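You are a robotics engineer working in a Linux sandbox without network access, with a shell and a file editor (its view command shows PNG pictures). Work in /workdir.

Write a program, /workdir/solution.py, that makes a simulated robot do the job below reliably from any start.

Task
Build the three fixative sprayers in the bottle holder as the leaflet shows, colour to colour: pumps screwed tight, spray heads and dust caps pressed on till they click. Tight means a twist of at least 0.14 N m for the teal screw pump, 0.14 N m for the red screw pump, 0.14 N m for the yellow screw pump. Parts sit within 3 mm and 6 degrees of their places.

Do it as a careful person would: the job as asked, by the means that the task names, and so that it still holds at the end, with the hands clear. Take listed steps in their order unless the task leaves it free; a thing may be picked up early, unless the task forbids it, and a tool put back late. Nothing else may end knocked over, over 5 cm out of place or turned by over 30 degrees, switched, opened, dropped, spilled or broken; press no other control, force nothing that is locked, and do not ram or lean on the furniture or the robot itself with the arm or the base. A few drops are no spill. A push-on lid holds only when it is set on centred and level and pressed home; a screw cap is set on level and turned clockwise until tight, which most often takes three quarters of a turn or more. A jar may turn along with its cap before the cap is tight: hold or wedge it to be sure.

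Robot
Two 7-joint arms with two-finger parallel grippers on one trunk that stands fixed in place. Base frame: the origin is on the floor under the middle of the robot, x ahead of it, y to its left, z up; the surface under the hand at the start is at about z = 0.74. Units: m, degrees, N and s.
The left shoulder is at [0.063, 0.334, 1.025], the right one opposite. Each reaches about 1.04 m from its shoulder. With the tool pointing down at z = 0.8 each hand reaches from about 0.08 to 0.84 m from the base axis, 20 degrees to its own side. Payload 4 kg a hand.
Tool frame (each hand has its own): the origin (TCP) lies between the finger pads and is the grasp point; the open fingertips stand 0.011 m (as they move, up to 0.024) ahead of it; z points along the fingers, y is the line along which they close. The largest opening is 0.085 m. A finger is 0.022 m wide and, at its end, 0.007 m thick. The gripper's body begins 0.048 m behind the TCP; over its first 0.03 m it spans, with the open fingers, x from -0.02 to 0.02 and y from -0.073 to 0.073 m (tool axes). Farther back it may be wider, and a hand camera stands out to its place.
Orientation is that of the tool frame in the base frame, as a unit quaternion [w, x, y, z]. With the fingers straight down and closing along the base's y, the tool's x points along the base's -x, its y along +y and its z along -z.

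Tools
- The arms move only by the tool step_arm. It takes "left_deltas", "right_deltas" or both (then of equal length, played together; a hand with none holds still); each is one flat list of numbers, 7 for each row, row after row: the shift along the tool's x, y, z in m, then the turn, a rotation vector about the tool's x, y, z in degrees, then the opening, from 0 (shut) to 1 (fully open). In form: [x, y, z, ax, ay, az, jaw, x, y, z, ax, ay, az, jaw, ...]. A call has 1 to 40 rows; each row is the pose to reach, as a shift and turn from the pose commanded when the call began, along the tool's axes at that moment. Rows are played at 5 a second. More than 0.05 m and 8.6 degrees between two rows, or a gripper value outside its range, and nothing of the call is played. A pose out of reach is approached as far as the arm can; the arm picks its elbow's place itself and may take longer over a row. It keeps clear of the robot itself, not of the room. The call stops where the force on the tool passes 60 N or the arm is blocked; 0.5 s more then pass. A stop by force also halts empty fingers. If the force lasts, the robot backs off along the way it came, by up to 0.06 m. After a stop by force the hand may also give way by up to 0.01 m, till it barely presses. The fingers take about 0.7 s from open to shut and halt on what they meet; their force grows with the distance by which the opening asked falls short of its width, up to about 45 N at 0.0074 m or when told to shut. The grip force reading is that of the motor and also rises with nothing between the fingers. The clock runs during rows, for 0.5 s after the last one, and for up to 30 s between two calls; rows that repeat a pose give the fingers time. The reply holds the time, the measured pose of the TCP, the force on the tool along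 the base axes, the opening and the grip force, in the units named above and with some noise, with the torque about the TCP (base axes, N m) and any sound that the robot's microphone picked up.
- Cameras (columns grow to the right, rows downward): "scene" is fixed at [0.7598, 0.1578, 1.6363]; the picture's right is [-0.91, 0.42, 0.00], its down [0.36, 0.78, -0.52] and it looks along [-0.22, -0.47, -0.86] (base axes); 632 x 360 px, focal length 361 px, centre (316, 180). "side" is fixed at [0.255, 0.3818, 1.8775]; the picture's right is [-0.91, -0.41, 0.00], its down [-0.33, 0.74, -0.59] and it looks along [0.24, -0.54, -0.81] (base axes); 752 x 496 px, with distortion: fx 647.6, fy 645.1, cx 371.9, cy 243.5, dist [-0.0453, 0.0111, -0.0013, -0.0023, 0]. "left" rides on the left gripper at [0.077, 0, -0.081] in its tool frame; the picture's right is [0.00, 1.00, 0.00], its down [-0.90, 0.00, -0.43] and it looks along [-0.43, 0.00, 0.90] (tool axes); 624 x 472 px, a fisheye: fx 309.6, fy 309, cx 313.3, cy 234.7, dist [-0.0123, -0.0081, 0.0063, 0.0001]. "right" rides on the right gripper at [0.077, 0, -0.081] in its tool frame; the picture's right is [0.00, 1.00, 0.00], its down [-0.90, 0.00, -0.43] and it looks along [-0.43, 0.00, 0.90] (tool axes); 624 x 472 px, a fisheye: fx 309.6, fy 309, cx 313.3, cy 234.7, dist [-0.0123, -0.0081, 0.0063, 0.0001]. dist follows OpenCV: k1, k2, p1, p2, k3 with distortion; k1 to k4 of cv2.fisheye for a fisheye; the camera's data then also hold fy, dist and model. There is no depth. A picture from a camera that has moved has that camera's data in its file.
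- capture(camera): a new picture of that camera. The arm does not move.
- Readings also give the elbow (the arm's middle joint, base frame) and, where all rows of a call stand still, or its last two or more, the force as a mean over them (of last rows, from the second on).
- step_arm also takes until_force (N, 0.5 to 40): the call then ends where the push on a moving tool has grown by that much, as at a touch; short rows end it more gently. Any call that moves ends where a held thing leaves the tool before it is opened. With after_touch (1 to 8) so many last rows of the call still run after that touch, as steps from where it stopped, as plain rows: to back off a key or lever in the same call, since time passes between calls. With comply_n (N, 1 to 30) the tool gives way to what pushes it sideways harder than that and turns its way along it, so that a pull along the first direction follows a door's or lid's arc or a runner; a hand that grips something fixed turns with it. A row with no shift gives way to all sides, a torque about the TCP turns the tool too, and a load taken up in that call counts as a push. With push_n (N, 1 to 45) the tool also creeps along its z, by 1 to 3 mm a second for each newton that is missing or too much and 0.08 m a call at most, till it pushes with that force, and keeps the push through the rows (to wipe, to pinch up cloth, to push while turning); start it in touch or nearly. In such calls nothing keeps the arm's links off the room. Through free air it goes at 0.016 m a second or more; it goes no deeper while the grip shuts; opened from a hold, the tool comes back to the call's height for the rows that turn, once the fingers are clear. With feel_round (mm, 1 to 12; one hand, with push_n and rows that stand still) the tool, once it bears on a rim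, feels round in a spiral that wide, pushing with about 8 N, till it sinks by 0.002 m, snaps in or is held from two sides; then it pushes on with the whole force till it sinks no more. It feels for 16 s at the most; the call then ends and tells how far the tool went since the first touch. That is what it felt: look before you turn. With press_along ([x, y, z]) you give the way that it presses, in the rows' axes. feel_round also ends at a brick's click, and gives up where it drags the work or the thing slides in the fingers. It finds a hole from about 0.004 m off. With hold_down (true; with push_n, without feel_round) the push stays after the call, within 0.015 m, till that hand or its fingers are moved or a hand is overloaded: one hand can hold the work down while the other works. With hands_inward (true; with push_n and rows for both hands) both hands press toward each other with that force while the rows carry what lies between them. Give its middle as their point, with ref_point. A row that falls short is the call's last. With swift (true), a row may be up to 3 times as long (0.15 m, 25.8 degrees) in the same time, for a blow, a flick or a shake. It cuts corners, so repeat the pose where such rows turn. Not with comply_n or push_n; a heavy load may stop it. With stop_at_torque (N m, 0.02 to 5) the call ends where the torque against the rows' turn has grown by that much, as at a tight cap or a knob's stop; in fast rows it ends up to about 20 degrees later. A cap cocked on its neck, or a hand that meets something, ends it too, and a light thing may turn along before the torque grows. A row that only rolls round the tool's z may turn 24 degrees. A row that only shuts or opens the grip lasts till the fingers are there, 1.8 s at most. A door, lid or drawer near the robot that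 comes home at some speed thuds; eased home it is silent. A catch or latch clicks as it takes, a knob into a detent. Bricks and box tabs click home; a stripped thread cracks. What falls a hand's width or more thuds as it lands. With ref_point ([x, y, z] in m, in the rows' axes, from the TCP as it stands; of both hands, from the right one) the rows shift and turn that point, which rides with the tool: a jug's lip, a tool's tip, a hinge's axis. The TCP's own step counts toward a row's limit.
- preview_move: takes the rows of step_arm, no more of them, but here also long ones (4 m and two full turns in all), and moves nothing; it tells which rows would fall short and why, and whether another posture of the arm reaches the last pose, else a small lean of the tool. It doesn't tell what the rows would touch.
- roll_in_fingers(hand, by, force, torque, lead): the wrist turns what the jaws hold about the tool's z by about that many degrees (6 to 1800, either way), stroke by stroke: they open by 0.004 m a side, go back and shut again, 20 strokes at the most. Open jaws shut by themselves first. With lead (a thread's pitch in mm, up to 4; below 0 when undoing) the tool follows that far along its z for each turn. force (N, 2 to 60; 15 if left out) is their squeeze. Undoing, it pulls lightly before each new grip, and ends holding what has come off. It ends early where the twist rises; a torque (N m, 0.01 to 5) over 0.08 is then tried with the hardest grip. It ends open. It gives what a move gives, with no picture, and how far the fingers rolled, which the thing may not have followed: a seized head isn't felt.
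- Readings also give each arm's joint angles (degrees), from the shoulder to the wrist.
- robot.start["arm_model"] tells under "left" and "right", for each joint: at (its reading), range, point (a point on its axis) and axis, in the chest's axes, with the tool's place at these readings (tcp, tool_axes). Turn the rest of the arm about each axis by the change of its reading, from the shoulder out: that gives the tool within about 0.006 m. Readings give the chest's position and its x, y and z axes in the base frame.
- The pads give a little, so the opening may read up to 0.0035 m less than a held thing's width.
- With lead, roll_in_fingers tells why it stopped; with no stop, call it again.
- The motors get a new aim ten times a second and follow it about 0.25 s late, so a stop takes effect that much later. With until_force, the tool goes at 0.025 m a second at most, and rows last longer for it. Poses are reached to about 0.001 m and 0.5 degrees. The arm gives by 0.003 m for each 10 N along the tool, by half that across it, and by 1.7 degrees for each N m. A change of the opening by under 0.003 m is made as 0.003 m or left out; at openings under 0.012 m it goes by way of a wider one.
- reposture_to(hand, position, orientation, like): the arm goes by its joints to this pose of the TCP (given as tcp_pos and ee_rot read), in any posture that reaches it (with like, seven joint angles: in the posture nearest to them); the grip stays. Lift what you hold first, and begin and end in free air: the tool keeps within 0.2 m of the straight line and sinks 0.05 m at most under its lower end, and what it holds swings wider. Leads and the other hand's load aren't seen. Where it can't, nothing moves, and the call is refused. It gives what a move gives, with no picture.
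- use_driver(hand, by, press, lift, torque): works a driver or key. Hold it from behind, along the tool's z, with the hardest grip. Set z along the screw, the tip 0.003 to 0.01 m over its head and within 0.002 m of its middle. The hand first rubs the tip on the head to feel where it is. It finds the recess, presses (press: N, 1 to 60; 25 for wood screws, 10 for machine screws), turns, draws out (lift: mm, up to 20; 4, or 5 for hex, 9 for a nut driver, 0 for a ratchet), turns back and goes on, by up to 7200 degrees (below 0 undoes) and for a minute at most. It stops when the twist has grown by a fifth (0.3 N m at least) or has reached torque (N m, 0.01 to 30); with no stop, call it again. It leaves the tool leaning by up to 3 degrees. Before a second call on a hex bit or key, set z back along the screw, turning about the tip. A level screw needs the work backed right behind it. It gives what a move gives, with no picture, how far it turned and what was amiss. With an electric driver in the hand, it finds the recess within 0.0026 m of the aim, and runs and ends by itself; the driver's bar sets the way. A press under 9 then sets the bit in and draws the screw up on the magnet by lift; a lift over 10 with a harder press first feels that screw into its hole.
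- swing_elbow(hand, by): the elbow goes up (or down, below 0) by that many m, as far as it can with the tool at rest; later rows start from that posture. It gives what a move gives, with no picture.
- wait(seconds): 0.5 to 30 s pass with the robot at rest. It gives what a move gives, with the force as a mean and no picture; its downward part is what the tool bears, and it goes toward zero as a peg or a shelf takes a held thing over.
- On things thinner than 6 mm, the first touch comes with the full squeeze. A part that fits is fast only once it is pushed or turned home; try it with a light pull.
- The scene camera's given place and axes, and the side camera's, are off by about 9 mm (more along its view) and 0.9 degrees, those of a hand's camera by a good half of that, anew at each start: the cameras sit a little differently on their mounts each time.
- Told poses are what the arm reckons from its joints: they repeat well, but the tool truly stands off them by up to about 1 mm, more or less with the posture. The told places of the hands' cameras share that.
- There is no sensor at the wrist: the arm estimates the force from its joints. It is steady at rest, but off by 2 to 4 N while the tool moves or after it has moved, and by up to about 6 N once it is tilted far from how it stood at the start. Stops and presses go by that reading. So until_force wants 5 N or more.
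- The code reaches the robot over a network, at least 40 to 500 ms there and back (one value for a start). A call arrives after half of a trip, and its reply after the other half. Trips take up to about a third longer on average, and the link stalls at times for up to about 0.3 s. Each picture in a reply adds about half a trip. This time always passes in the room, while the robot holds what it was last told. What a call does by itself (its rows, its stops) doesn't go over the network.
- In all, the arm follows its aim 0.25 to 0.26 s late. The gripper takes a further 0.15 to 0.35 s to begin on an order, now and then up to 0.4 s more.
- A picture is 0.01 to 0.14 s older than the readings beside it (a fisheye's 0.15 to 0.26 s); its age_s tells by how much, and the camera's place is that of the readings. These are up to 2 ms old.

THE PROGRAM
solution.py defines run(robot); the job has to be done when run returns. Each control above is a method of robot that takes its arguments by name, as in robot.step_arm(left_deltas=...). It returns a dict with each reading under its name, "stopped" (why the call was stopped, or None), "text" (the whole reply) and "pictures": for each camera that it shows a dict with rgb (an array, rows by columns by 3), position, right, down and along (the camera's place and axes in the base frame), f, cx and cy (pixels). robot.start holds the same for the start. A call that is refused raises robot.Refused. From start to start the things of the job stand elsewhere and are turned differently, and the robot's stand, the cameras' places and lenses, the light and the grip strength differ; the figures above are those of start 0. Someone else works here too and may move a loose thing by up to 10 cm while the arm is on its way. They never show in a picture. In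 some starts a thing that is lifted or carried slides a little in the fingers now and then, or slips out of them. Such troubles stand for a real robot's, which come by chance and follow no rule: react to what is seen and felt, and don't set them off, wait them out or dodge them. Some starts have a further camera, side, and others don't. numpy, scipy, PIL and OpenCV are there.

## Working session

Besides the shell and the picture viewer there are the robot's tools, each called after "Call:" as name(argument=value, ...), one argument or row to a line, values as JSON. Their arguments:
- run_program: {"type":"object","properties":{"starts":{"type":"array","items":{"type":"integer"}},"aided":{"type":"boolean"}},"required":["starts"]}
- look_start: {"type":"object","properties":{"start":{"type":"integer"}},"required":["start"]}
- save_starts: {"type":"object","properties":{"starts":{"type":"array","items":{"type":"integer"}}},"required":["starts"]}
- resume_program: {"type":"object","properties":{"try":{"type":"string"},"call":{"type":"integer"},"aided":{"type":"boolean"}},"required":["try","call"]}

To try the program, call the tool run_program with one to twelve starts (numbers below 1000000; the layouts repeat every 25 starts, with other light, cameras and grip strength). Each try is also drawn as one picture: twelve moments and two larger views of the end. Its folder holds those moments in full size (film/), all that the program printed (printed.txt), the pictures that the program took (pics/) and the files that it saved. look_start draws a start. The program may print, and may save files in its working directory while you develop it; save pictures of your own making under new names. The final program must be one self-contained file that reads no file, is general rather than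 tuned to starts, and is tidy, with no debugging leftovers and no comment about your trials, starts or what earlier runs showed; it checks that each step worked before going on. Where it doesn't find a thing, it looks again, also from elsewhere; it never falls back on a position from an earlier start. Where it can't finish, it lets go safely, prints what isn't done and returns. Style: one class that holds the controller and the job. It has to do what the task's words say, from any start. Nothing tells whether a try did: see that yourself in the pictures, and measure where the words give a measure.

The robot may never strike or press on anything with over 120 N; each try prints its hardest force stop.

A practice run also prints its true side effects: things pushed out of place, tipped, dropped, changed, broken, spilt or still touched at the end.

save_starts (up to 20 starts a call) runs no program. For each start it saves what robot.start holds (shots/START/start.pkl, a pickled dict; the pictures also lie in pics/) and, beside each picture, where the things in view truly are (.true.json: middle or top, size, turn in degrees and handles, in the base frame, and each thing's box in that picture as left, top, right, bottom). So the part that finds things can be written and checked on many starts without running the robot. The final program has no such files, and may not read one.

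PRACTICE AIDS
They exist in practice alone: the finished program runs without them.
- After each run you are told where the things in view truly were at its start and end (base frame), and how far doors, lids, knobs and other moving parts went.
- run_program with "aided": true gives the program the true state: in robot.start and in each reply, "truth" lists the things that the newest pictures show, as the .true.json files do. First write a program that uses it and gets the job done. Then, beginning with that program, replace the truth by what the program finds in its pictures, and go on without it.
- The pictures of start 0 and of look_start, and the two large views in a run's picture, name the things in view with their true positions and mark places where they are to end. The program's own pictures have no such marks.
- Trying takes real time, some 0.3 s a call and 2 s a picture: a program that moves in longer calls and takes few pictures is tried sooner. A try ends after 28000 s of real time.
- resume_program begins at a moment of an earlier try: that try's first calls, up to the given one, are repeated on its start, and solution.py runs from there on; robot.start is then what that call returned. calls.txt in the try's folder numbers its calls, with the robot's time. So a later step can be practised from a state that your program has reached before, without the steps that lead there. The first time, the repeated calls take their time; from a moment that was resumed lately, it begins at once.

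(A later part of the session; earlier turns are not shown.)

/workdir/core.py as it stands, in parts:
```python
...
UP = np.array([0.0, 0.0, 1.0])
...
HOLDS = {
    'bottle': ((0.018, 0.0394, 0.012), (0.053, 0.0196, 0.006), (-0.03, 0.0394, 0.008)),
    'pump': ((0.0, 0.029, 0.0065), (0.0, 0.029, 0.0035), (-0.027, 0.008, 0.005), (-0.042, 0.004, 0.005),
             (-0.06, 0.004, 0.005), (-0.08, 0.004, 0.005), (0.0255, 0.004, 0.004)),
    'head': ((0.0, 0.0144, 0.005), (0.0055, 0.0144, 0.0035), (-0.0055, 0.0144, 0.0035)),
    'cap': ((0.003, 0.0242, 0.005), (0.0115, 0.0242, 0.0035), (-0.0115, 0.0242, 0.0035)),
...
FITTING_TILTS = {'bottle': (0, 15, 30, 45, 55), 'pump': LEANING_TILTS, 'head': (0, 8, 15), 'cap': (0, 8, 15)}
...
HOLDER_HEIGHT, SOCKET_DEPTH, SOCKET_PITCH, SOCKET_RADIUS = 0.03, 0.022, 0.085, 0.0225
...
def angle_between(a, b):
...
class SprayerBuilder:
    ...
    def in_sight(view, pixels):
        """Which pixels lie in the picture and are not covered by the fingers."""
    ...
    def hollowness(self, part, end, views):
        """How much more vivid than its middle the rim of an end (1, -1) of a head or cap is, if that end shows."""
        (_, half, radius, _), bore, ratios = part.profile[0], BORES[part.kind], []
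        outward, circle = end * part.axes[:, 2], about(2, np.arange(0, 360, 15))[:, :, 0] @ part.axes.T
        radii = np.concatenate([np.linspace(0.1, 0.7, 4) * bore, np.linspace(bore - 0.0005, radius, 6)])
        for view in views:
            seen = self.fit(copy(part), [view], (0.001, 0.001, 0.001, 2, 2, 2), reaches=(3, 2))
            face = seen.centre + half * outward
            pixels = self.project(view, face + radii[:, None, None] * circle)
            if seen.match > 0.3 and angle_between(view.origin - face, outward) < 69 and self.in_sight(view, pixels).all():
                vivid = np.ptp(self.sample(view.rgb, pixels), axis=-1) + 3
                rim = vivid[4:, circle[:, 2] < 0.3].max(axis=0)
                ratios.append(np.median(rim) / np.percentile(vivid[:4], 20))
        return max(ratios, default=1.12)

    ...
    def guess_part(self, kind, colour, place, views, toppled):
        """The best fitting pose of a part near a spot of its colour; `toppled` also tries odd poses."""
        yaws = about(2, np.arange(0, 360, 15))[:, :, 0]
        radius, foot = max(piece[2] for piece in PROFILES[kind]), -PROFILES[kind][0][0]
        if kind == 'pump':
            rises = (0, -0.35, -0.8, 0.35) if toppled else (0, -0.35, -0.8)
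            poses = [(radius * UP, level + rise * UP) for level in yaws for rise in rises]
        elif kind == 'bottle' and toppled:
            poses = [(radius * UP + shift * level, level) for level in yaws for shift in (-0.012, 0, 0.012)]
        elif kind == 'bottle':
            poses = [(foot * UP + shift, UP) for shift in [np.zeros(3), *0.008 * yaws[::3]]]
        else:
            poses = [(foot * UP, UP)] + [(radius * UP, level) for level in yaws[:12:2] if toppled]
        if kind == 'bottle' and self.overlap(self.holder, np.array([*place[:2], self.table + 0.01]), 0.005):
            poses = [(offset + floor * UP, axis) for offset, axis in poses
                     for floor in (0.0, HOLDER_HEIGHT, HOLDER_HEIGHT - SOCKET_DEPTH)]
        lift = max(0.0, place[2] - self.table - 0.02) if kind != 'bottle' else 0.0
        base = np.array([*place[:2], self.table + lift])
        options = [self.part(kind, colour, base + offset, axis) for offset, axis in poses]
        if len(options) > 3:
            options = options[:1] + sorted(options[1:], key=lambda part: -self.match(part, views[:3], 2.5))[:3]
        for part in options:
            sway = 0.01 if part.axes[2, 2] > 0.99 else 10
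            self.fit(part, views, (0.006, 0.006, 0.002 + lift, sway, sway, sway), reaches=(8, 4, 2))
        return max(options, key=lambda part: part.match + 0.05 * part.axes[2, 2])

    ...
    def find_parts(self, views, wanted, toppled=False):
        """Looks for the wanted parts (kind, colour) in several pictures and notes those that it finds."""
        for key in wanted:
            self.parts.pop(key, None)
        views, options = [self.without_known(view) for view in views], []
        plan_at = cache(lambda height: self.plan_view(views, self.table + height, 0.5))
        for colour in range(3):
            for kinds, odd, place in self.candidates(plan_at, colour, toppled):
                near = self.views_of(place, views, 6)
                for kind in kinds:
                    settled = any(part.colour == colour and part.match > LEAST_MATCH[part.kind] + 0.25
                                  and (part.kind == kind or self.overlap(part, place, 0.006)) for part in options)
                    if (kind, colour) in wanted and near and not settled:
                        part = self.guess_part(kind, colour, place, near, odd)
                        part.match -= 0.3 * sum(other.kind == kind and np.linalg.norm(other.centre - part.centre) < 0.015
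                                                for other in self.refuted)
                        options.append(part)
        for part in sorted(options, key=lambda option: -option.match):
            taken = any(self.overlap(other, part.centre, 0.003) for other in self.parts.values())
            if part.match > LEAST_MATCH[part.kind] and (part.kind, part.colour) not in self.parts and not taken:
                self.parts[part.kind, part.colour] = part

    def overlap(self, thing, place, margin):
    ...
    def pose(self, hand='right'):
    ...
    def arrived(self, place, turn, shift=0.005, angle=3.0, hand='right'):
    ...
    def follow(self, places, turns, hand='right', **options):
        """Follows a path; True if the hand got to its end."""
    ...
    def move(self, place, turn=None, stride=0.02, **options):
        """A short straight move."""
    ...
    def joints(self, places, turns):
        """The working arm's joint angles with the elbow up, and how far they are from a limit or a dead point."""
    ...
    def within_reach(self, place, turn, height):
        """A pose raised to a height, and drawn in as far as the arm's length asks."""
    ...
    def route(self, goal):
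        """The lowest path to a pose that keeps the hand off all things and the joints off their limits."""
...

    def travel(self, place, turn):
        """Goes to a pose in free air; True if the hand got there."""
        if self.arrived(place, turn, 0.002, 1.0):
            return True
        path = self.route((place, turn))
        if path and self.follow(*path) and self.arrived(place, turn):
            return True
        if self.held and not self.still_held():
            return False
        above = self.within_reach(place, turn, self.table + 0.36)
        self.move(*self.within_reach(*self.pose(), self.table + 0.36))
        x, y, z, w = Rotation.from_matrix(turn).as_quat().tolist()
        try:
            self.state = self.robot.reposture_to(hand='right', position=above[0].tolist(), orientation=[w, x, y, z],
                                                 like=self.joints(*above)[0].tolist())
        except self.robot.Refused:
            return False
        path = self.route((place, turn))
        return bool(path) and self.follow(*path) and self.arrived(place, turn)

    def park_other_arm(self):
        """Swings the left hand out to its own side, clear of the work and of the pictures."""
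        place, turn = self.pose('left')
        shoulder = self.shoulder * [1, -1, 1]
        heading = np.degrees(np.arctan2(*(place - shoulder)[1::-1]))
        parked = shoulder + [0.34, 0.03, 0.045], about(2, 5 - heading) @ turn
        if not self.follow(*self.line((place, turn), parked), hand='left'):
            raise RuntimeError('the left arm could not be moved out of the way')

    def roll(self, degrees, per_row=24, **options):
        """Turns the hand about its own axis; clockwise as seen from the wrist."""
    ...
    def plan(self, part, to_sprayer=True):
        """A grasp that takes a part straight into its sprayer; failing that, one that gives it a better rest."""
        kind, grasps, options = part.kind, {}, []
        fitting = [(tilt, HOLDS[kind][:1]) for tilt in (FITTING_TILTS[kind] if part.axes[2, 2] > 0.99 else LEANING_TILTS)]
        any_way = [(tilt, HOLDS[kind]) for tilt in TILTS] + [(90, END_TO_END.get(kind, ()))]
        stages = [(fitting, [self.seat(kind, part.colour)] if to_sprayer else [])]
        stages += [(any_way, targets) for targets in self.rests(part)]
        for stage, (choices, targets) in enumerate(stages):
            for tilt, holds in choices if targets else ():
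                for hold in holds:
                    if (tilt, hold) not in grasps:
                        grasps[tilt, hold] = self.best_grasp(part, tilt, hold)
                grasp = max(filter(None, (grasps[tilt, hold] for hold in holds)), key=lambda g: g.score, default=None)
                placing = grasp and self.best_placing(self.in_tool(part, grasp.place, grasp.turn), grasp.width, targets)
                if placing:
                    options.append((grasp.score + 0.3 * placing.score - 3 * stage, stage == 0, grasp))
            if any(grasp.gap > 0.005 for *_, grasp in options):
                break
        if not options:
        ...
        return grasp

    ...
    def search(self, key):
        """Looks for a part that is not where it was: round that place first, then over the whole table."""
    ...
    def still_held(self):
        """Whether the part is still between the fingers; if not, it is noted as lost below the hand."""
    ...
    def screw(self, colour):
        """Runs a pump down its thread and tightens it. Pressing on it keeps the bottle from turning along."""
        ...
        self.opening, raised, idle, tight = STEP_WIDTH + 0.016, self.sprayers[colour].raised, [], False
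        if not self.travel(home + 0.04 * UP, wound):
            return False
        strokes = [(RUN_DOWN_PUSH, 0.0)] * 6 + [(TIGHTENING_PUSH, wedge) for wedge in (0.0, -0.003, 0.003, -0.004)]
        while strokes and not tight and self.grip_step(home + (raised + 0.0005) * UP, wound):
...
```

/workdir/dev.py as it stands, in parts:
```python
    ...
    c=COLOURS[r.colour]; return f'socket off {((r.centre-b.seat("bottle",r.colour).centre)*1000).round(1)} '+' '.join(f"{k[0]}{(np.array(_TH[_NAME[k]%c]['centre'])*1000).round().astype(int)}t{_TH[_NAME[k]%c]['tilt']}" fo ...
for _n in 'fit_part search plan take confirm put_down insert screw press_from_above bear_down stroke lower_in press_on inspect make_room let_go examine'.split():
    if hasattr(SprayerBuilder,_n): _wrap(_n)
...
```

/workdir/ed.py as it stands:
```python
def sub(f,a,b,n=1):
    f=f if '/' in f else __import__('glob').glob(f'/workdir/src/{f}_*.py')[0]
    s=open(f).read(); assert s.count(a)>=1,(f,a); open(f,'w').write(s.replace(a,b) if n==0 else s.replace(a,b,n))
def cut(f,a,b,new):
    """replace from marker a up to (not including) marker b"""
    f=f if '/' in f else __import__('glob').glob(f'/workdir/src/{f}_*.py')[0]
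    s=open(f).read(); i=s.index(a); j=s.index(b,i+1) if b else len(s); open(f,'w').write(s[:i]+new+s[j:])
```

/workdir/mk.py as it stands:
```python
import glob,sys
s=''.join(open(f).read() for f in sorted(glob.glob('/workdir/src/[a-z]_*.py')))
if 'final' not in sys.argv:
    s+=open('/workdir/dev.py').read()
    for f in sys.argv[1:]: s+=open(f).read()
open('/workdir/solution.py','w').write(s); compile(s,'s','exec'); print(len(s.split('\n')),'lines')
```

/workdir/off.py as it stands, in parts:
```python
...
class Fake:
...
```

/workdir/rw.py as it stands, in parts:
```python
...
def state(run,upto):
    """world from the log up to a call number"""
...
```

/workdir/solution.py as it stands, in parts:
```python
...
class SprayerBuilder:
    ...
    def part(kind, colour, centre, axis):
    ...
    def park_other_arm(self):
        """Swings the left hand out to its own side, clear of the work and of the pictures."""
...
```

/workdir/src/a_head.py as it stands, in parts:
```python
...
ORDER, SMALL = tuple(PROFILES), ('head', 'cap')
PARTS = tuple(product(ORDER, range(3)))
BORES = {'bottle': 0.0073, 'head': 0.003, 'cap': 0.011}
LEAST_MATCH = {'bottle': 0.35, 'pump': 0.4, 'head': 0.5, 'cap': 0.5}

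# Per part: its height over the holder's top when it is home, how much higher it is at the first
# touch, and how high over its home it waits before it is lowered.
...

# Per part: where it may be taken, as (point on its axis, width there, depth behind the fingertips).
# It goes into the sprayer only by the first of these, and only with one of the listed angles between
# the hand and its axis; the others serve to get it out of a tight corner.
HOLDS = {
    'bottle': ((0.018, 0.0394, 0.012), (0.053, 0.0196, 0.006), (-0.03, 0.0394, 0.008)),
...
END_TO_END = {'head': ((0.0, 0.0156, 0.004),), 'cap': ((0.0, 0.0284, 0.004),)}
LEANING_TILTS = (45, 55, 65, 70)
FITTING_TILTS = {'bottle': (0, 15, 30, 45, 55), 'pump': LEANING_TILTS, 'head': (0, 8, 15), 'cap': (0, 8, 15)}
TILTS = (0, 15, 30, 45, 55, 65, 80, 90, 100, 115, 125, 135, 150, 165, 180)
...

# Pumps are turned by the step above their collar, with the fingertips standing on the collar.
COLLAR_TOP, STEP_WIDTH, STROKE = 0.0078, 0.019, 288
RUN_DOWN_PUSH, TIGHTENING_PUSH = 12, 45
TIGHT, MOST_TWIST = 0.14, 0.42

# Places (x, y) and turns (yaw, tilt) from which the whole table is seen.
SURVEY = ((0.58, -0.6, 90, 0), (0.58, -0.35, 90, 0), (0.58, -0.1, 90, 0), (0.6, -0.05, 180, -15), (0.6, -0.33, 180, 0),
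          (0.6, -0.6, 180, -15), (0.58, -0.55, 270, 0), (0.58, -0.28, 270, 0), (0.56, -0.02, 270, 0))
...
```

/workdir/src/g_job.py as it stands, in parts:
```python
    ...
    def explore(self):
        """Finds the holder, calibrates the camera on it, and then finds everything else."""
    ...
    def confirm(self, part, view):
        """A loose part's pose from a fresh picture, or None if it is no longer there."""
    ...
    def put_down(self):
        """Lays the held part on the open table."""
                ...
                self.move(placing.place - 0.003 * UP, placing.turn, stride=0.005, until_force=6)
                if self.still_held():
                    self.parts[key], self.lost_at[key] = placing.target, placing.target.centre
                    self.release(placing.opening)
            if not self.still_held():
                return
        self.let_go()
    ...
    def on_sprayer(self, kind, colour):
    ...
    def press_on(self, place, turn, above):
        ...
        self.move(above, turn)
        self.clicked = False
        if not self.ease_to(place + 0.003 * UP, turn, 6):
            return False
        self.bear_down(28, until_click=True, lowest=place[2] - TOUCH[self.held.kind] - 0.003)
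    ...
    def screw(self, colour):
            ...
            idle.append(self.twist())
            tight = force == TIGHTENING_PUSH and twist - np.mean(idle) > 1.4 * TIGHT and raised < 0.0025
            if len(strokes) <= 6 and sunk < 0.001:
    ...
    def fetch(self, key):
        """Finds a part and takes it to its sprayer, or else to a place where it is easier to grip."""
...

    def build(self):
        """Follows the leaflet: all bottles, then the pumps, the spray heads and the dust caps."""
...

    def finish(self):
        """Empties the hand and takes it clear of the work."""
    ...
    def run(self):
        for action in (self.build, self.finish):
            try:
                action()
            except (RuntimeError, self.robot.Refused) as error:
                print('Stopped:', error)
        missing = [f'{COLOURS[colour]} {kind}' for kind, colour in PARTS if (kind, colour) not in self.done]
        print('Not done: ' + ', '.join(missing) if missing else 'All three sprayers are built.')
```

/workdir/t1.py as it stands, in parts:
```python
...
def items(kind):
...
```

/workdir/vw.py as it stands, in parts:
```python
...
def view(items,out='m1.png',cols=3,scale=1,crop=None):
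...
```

```bash
cd /workdir && python3 - <<'E'
from ed import *
cut('d',"        if kind == 'bottle' and self.overlap(self.holder","        base = np.array(",'''        lift = max(0.0, place[2] - self.table - 0.02) if kind != 'bottle' else 0.0
        if kind != 'pump' and self.overlap(self.holder, np.array([*place[:2], self.table + 0.015]), 0.0):
            floors = [HOLDER_HEIGHT] + [HOLDER_HEIGHT - SOCKET_DEPTH] * (kind == 'bottle')
            poses, lift = [(offset + floor * UP, axis) for floor in floors for offset, axis in poses], 0.0
''')
cut('e',"    def travel(self","    def park_other_arm",'''    def wrist_flipped(self):
        """Whether the wrist is bent the other way, which leaves it little room to roll."""
        return self.state['right_joint angles'][5] < -10

    def go_by_route(self, place, turn):
        path = self.route((place, turn))
        return bool(path) and self.follow(*path) and self.arrived(place, turn)

    def go_by_joints(self, place, turn):
        """Rises, takes the elbow-up posture high over a pose, and comes down to it."""
        above = self.within_reach(place, turn, self.table + 0.36)
        self.move(*self.within_reach(*self.pose(), self.table + 0.36))
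        x, y, z, w = Rotation.from_matrix(turn).as_quat().tolist()
        try:
            self.state = self.robot.reposture_to(hand='right', position=above[0].tolist(), orientation=[w, x, y, z],
                                                 like=self.joints(*above)[0].tolist())
        except self.robot.Refused:
            return False
        return self.go_by_route(place, turn)

    def travel(self, place, turn):
        """Goes to a pose in free air; True if the hand got there."""
        if self.arrived(place, turn, 0.002, 1.0) or self.go_by_route(place, turn):
            return True
        return (not self.held or self.still_held()) and self.go_by_joints(place, turn)

''')
sub('g',"""        if not self.travel(home + 0.04 * UP, wound):
            return False
        strokes""","""        above = home + 0.04 * UP, wound
        if not self.travel(*above) or (self.wrist_flipped() and not self.go_by_joints(*above)) or self.wrist_flipped():
            return False
        strokes""")
E
cat > t8.py <<'E'
from off import *
import re
st=Fake(0).start; m=st['arm_model']['right']; P=np.array(m['point']); A=np.array(m['axis']); at=np.array(m['at']); c=np.array(st['chest position'])
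def fk(q):
    pts=P.copy(); ax=A.copy(); tcp=np.array(m['tcp'])
    for i in range(7):
        R=Rotation.from_rotvec(ax[i]*np.radians(q[i]-at[i])).as_matrix()
        pts[i+1:]=(pts[i+1:]-pts[i])@R.T+pts[i]; tcp=R@(tcp-pts[i])+pts[i]; ax[i+1:]=ax[i+1:]@R.T
    return pts+c,tcp+c
rows=[]
for d in sorted(glob.glob('/workdir/runs/02[1456]_*')):
    for l in open(d+'/dev.txt').read().split('\n')[3:]:
        mm=re.search(r' q \[([^\]]*)\]',l)
        if mm and int(re.search(r'#(\d+)',l).group(1))>2:
            q=list(map(int,mm.group(1).split(','))); p,t=fk(q); rows.append((*p[3],*p[5],*t,q[2],d[-11:],re.search(r'#(\d+)',l).group(1)))
for k,name,sg in ((2,'elbow z',1),(5,'wrist z',1),(4,'wrist y',1),(1,'elbow y',-1),(3,'wrist x',-1)):
    print(name)
    for r in sorted(rows,key=lambda r:sg*r[k])[:4]: print('  ',np.array(r[:10]),r[10:])
E
python3 t8.py
```

```text
elbow z
   [   0.235   -0.69     0.893    0.527   -0.624    0.99     0.597   -0.353    0.859 -111.   ] ('/025_start8', '272')
   [   0.235   -0.69     0.893    0.527   -0.624    0.99     0.597   -0.353    0.859 -111.   ] ('/025_start8', '273')
   [   0.212   -0.707    0.914    0.506   -0.684    1.022    0.584   -0.413    0.895 -114.   ] ('/025_start8', '274')
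   [   0.432   -0.502    0.929    0.556   -0.22     0.991    0.491   -0.014    0.769 -100.   ] ('026_start20', '480')
wrist z
   [ 0.371 -0.119  1.215  0.312 -0.187  0.914  0.571 -0.291  0.78   7.   ] ('026_start17', '710')
   [ 0.371 -0.119  1.215  0.312 -0.187  0.914  0.571 -0.291  0.78   7.   ] ('026_start17', '711')
   [ 0.374 -0.125  1.215  0.305 -0.187  0.915  0.564 -0.294  0.782  5.   ] ('026_start17', '709')
   [ 0.368 -0.121  1.221  0.313 -0.186  0.919  0.573 -0.294  0.789  7.   ] ('026_start17', '712')
wrist y
   [  0.136  -0.743   1.046   0.418  -0.881   1.059   0.5    -0.726   0.804 -90.   ] ('/025_start7', '236')
   [  0.136  -0.743   1.06    0.425  -0.864   1.079   0.511  -0.714   0.823 -90.   ] ('/025_start7', '230')
   [  0.194  -0.679   1.219   0.424  -0.851   1.092   0.515  -0.733   0.821 -32.   ] ('/024_start1', '652')
   [  0.188  -0.681   1.219   0.424  -0.85    1.099   0.513  -0.737   0.825 -35.   ] ('/024_start1', '651')
elbow y
   [ 0.042  0.09   1.011  0.335 -0.023  0.992  0.588 -0.168  0.89  87.   ] ('026_start20', '133')
   [ 0.115  0.087  1.04   0.386 -0.057  0.972  0.635 -0.207  0.868 79.   ] ('026_start20', '131')
   [ 0.115  0.087  1.04   0.386 -0.057  0.972  0.635 -0.207  0.868 79.   ] ('026_start20', '132')
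   [ 0.101  0.082  1.099  0.383 -0.051  1.065  0.634 -0.198  0.958 89.   ] ('026_start20', '130')
wrist x
   [ 0.465 -0.378  1.126  0.776 -0.402  1.083  0.776 -0.397  0.773 -1.   ] ('026_start22', '624')
   [ 0.465 -0.378  1.126  0.776 -0.402  1.083  0.776 -0.397  0.773 -1.   ] ('026_start22', '625')
   [ 0.465 -0.378  1.126  0.776 -0.402  1.083  0.776 -0.397  0.773 -1.   ] ('026_start22', '626')
   [ 0.464 -0.378  1.133  0.776 -0.404  1.161  0.776 -0.404  0.851  0.   ] ('026_start22', '627')
```

```bash
cd /workdir && cat > t9.py <<'E'
import re,glob,numpy as np
np.set_printoptions(precision=2,suppress=True,linewidth=200)
out=[];sd=[];ik={0:[],1:[],2:[]}
for d in sorted(glob.glob('/workdir/runs/02[1456]_*')):
    T=open(d+'/dev.txt').read()
    for blk in re.findall(r'>screw.*?<screw \w+',T.replace('np.True_','True').replace('np.False_','False'),re.S):
        L=blk.split('\n'); idle=[];hard=[];cur=None;last=None;after=0;kinds={0:[],1:[],2:[]}
        for l in L:
            m=re.search(r' Tz (\S+)',l)
            if m:
                last=float(m.group(1))
                if cur is not None and 'push_n' in l: cur.append(last if 'torque grew' not in l else 9)
                if after:
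                    if after==1: kinds[1].append(last)
                    if after==4: kinds[2].append(last)
                    after=after+1 if after<4 else 0
            if '>stroke' in l: kinds[0].append(last); cur=[]; f=l.split()[1:]; after=0
            if '<stroke' in l:
                after=1
                if f[0]=='45': hard.append((f[1],cur))
                cur=None
        if not hard: continue
        idle=kinds[0]+kinds[1]+kinds[2]; mi=np.mean(idle); sd.append(np.std(idle))
        for k in kinds: ik[k]+=list(np.array(kinds[k])-mi)
        s=' | '.join(('S%d'%len(c) if 9 in c else '%.2f'%(np.mean(c[-4:])-mi)) for w,c in hard)
        out.append((d[-11:],round(mi,2),s,[np.std(c[-4:]) for w,c in hard if 9 not in c and len(c)>3]))
print('idle sd',np.mean(sd),{k:(round(np.mean(v),3),round(np.std(v),3)) for k,v in ik.items()},'stroke sd',np.mean([x for o in out for x in o[3]]))
prev=None
for o in out:
    print(('\n'+o[0] if o[0]!=prev else ''),f'({o[1]})',o[2],end=' ;'); prev=o[0]
E
python3 t9.py
```

```text
idle sd 0.07355194356576611 {0: (np.float64(0.017), np.float64(0.077)), 1: (np.float64(-0.004), np.float64(0.077)), 2: (np.float64(-0.016), np.float64(0.075))} stroke sd 0.06941326444433481

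/024_start1 (0.01) 0.33 ; (0.01) S1 ; (-0.03) S3 ;
/024_start2 (0.02) 0.30 ; (0.01) 0.27 ; (0.01) S5 ;
/024_start3 (0.04) 0.25 ; (0.05) S1 ; (0.03) S1 ;
/024_start4 (0.08) 0.21 ; (0.09) 0.33 ; (0.05) 0.28 ;
025_start10 (0.06) 0.11 | 0.36 ; (0.07) 0.24 ; (0.09) 0.20 ;
025_start11 (0.07) 0.24 ; (0.09) S1 ;
025_start14 (-0.07) 0.33 ; (-0.13) 0.37 ;
025_start15 (-0.06) 0.37 ; (-0.06) S1 ; (-0.04) 0.27 ;
/025_start6 (0.04) 0.23 ; (-0.01) 0.18 | 0.31 ; (0.0) 0.24 ;
/025_start7 (0.08) S1 ; (0.1) 0.18 | 0.20 ;
/025_start8 (-0.02) S1 ; (-0.07) 0.18 | 0.33 ; (-0.07) S1 ;
/025_start9 (-0.03) S1 ; (-0.0) S1 ; (0.04) 0.35 ;
026_start16 (-0.02) 0.15 | 0.14 | S1 ; (-0.03) 0.25 ; (0.0) 0.20 ;
026_start17 (-0.05) S1 ; (-0.08) 0.32 ; (-0.07) S1 ;
026_start18 (0.03) 0.20 | 0.20 ; (0.03) S1 ;
026_start19 (-0.03) S1 ; (-0.04) 0.27 ; (-0.07) 0.21 ;
026_start20 (-0.1) 0.27 | 0.15 | S1 ; (-0.1) S1 ; (-0.13) 0.36 ;
026_start21 (-0.08) 0.38 ; (-0.05) S1 ; (-0.06) S1 ;
026_start22 (0.0) 0.23 ; (-0.02) 0.32 ; (-0.05) 0.18 | 0.18 | 0.17 | S1 ;
026_start23 (0.04) 0.33 ; (0.04) 0.30 ; (0.01) S1 ;
```

```bash
cd /workdir && python3 - <<'E'
from ed import *
sub('g',"twist - np.mean(idle) > 1.4 * TIGHT","twist - np.mean(idle) > TIGHT + TWIST_DOUBT")
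sub('a',"""# Pumps are turned by the step above their collar, with the fingertips standing on the collar.
COLLAR_TOP, STEP_WIDTH, STROKE = 0.0078, 0.019, 288
RUN_DOWN_PUSH, TIGHTENING_PUSH = 12, 45
TIGHT, MOST_TWIST = 0.14, 0.42
""","""# Pumps are turned by the step above their collar, with the fingertips standing on the collar.
COLLAR_TOP, STEP_WIDTH, STROKE = 0.0078, 0.019, 288
RUN_DOWN_PUSH, TIGHTENING_PUSH = 12, 45

# Twists (N m): what the task asks, the margin for the noise of the reading, and where a stroke stops.
TIGHT, TWIST_DOUBT, MOST_TWIST = 0.14, 0.08, 0.42
""")
sub('a',"""PARTS = tuple(product(ORDER, range(3)))
BORES = {'bottle': 0.0073, 'head': 0.003, 'cap': 0.011}
LEAST_MATCH""","""PARTS = tuple(product(ORDER, range(3)))

# Per part: the radius of its opening, and the share of its outline that pictures have to confirm.
BORES = {'bottle': 0.0073, 'head': 0.003, 'cap': 0.011}
LEAST_MATCH""")
cut('a',"# Per part: where it may be taken","HOLDS = {","""# Per part: where it may be taken, as (point on its axis, width there, depth behind the fingertips).
# It goes into the sprayer by the first of these; the others, and a grip from end to end, serve to
# get it out of a tight corner.
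""")
sub('a',"""LEANING_TILTS = (45, 55, 65, 70)
""","""
# Angles between the hand and a part's axis: those with which a lying or a standing part can go
# into the sprayer, and all that are tried for merely moving it.
LEANING_TILTS = (45, 55, 65, 70)
""")
sub('g','''        self.clicked = False
        if not self.on_sprayer(kind, colour):
            self.fetch((kind, colour))''','''        if self.still_held():
            self.put_down()
        self.clicked = False
        if not self.on_sprayer(kind, colour):
            self.fetch((kind, colour))''')
cut('g',"    def build(self):","    def finish(self):",'''    def attempt(self, action, *arguments):
        """Gives an action's result; False, with a note of the reason, if it could not be carried out."""
        try:
            return action(*arguments)
        except (RuntimeError, ValueError, self.robot.Refused) as error:
            print('Stopped:', error)
            return False

    def build(self):
        """Follows the leaflet: all bottles, then the pumps, the spray heads and the dust caps."""
        self.park_other_arm()
        self.explore()
        for step, kind in enumerate(ORDER):
            for _, colour in product(range(ROUNDS), range(3)):
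                due = (kind, colour) not in self.done and (step == 0 or (ORDER[step - 1], colour) in self.done)
                if due and any(self.attempt(self.fit_part, kind, colour) for _ in range(TRIES)):
                    self.done.add((kind, colour))

''')
sub('g','''        for action in (self.build, self.finish):
            try:
                action()
            except (RuntimeError, self.robot.Refused) as error:
                print('Stopped:', error)
''','''        self.attempt(self.build)
        self.attempt(self.finish)
''')
sub('a',"""# Places (x, y) and turns""","""# Each step of the leaflet goes through the colours in rounds, with some tries for each part.
ROUNDS, TRIES = 2, 5

# Places (x, y) and turns""")
E
python3 mk.py final; awk 'length>120{print FILENAME": "FNR": "length}' src/*.py; cat src/z_run.py; sed -n '/def take/,/def still_held/p' src/g_job.py; python3 -m pyflakes solution.py 2>&1 | head; for n in $(grep -oE "^[A-Z_, ]+ =" src/a_head.py | tr -d '=,' ); do c=$(grep -cw $n solution.py); [ $c -lt 2 ] && echo unused $n; done; for n in $(grep -oE "def \w+" solution.py | cut -c5-); do c=$(grep -cw $n solution.py); [ $c -lt 2 ] && echo unused $n; done
```

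```text
1496 lines
src/c_vision.py: 298: 122
src/d_find.py: 106: 121
src/f_plan.py: 126: 122


def run(robot):
    SprayerBuilder(robot).run()
    def take(self, key, grasp):
        """Goes to a part, checks its place, grips it and lifts it. True if it is in the hand."""
        part = self.parts[key]
        self.opening = grasp.opening
        if not self.travel(grasp.place - self.standoff(part) * grasp.turn[:, 2], grasp.turn):
            self.misses.append((key, grasp.turn))
            return False
        seen = self.confirm(part, self.look())
        if seen is None:
            self.refuted.append(part)
            self.lose(key, part.centre)
            return False
        self.parts[key], change = seen, seen.axes @ part.axes.T
        place, turn = seen.centre + change @ (grasp.place - part.centre), change @ grasp.turn
        if np.linalg.norm(place - grasp.place) > max(0.003, 0.5 * grasp.gap):
            return False
        if self.ease_to(place, turn):
            self.grip(grasp.width - (0.0055 if grasp.width > 0.03 else 0.008))
            if abs(self.width() - grasp.width) < 0.0025:
                self.held = self.in_tool(seen, *self.pose())
                self.held.centre[1], self.held.width = 0.0, self.width()
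                axis = self.held.axes[:, 2]
                self.held.axes = frame_along(unit(axis * ([1, 0, 1] if abs(axis[1]) < 0.7 else [0, 1, 0])))
                self.lose(key, seen.centre)
                self.move(self.pose()[0] + 0.006 * UP, stride=0.003)
                self.back_away()
                return self.still_held()
            self.grip(grasp.opening)
        self.move(place - self.standoff(part) * turn[:, 2], turn)
        self.misses.append((key, turn))
        self.lose(key, seen.centre)
        return False

    def still_held(self):
python3.13: No module named pyflakes
unused __init__
```

```bash
cd /workdir && python3 - <<'E'
from ed import *
sub('c',"""            if seen.match > 0.3 and angle_between(view.origin - face, outward) < 69 and self.in_sight(view, pixels).all():
""","""            shows = angle_between(view.origin - face, outward) < 69 and self.in_sight(view, pixels).all()
            if shows and seen.match > 0.3:
""")
sub('d',"""                        part.match -= 0.3 * sum(other.kind == kind and np.linalg.norm(other.centre - part.centre) < 0.015
                                                for other in self.refuted)
""","""                        part.match -= 0.3 * sum(np.linalg.norm(other.centre - part.centre) < 0.015
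                                                for other in self.refuted if other.kind == kind)
""")
sub('f',"""        fitting = [(tilt, HOLDS[kind][:1]) for tilt in (FITTING_TILTS[kind] if part.axes[2, 2] > 0.99 else LEANING_TILTS)]
""","""        upright = part.axes[2, 2] > 0.99
        fitting = [(tilt, HOLDS[kind][:1]) for tilt in (FITTING_TILTS[kind] if upright else LEANING_TILTS)]
""")
sub('/workdir/dev.py',"'fit_part search plan","'go_by_joints grip_step fit_part search plan")
E
awk 'length>120{print FILENAME": "FNR": "length}' src/*.py; python3 mk.py
```

```text
1567 lines
```

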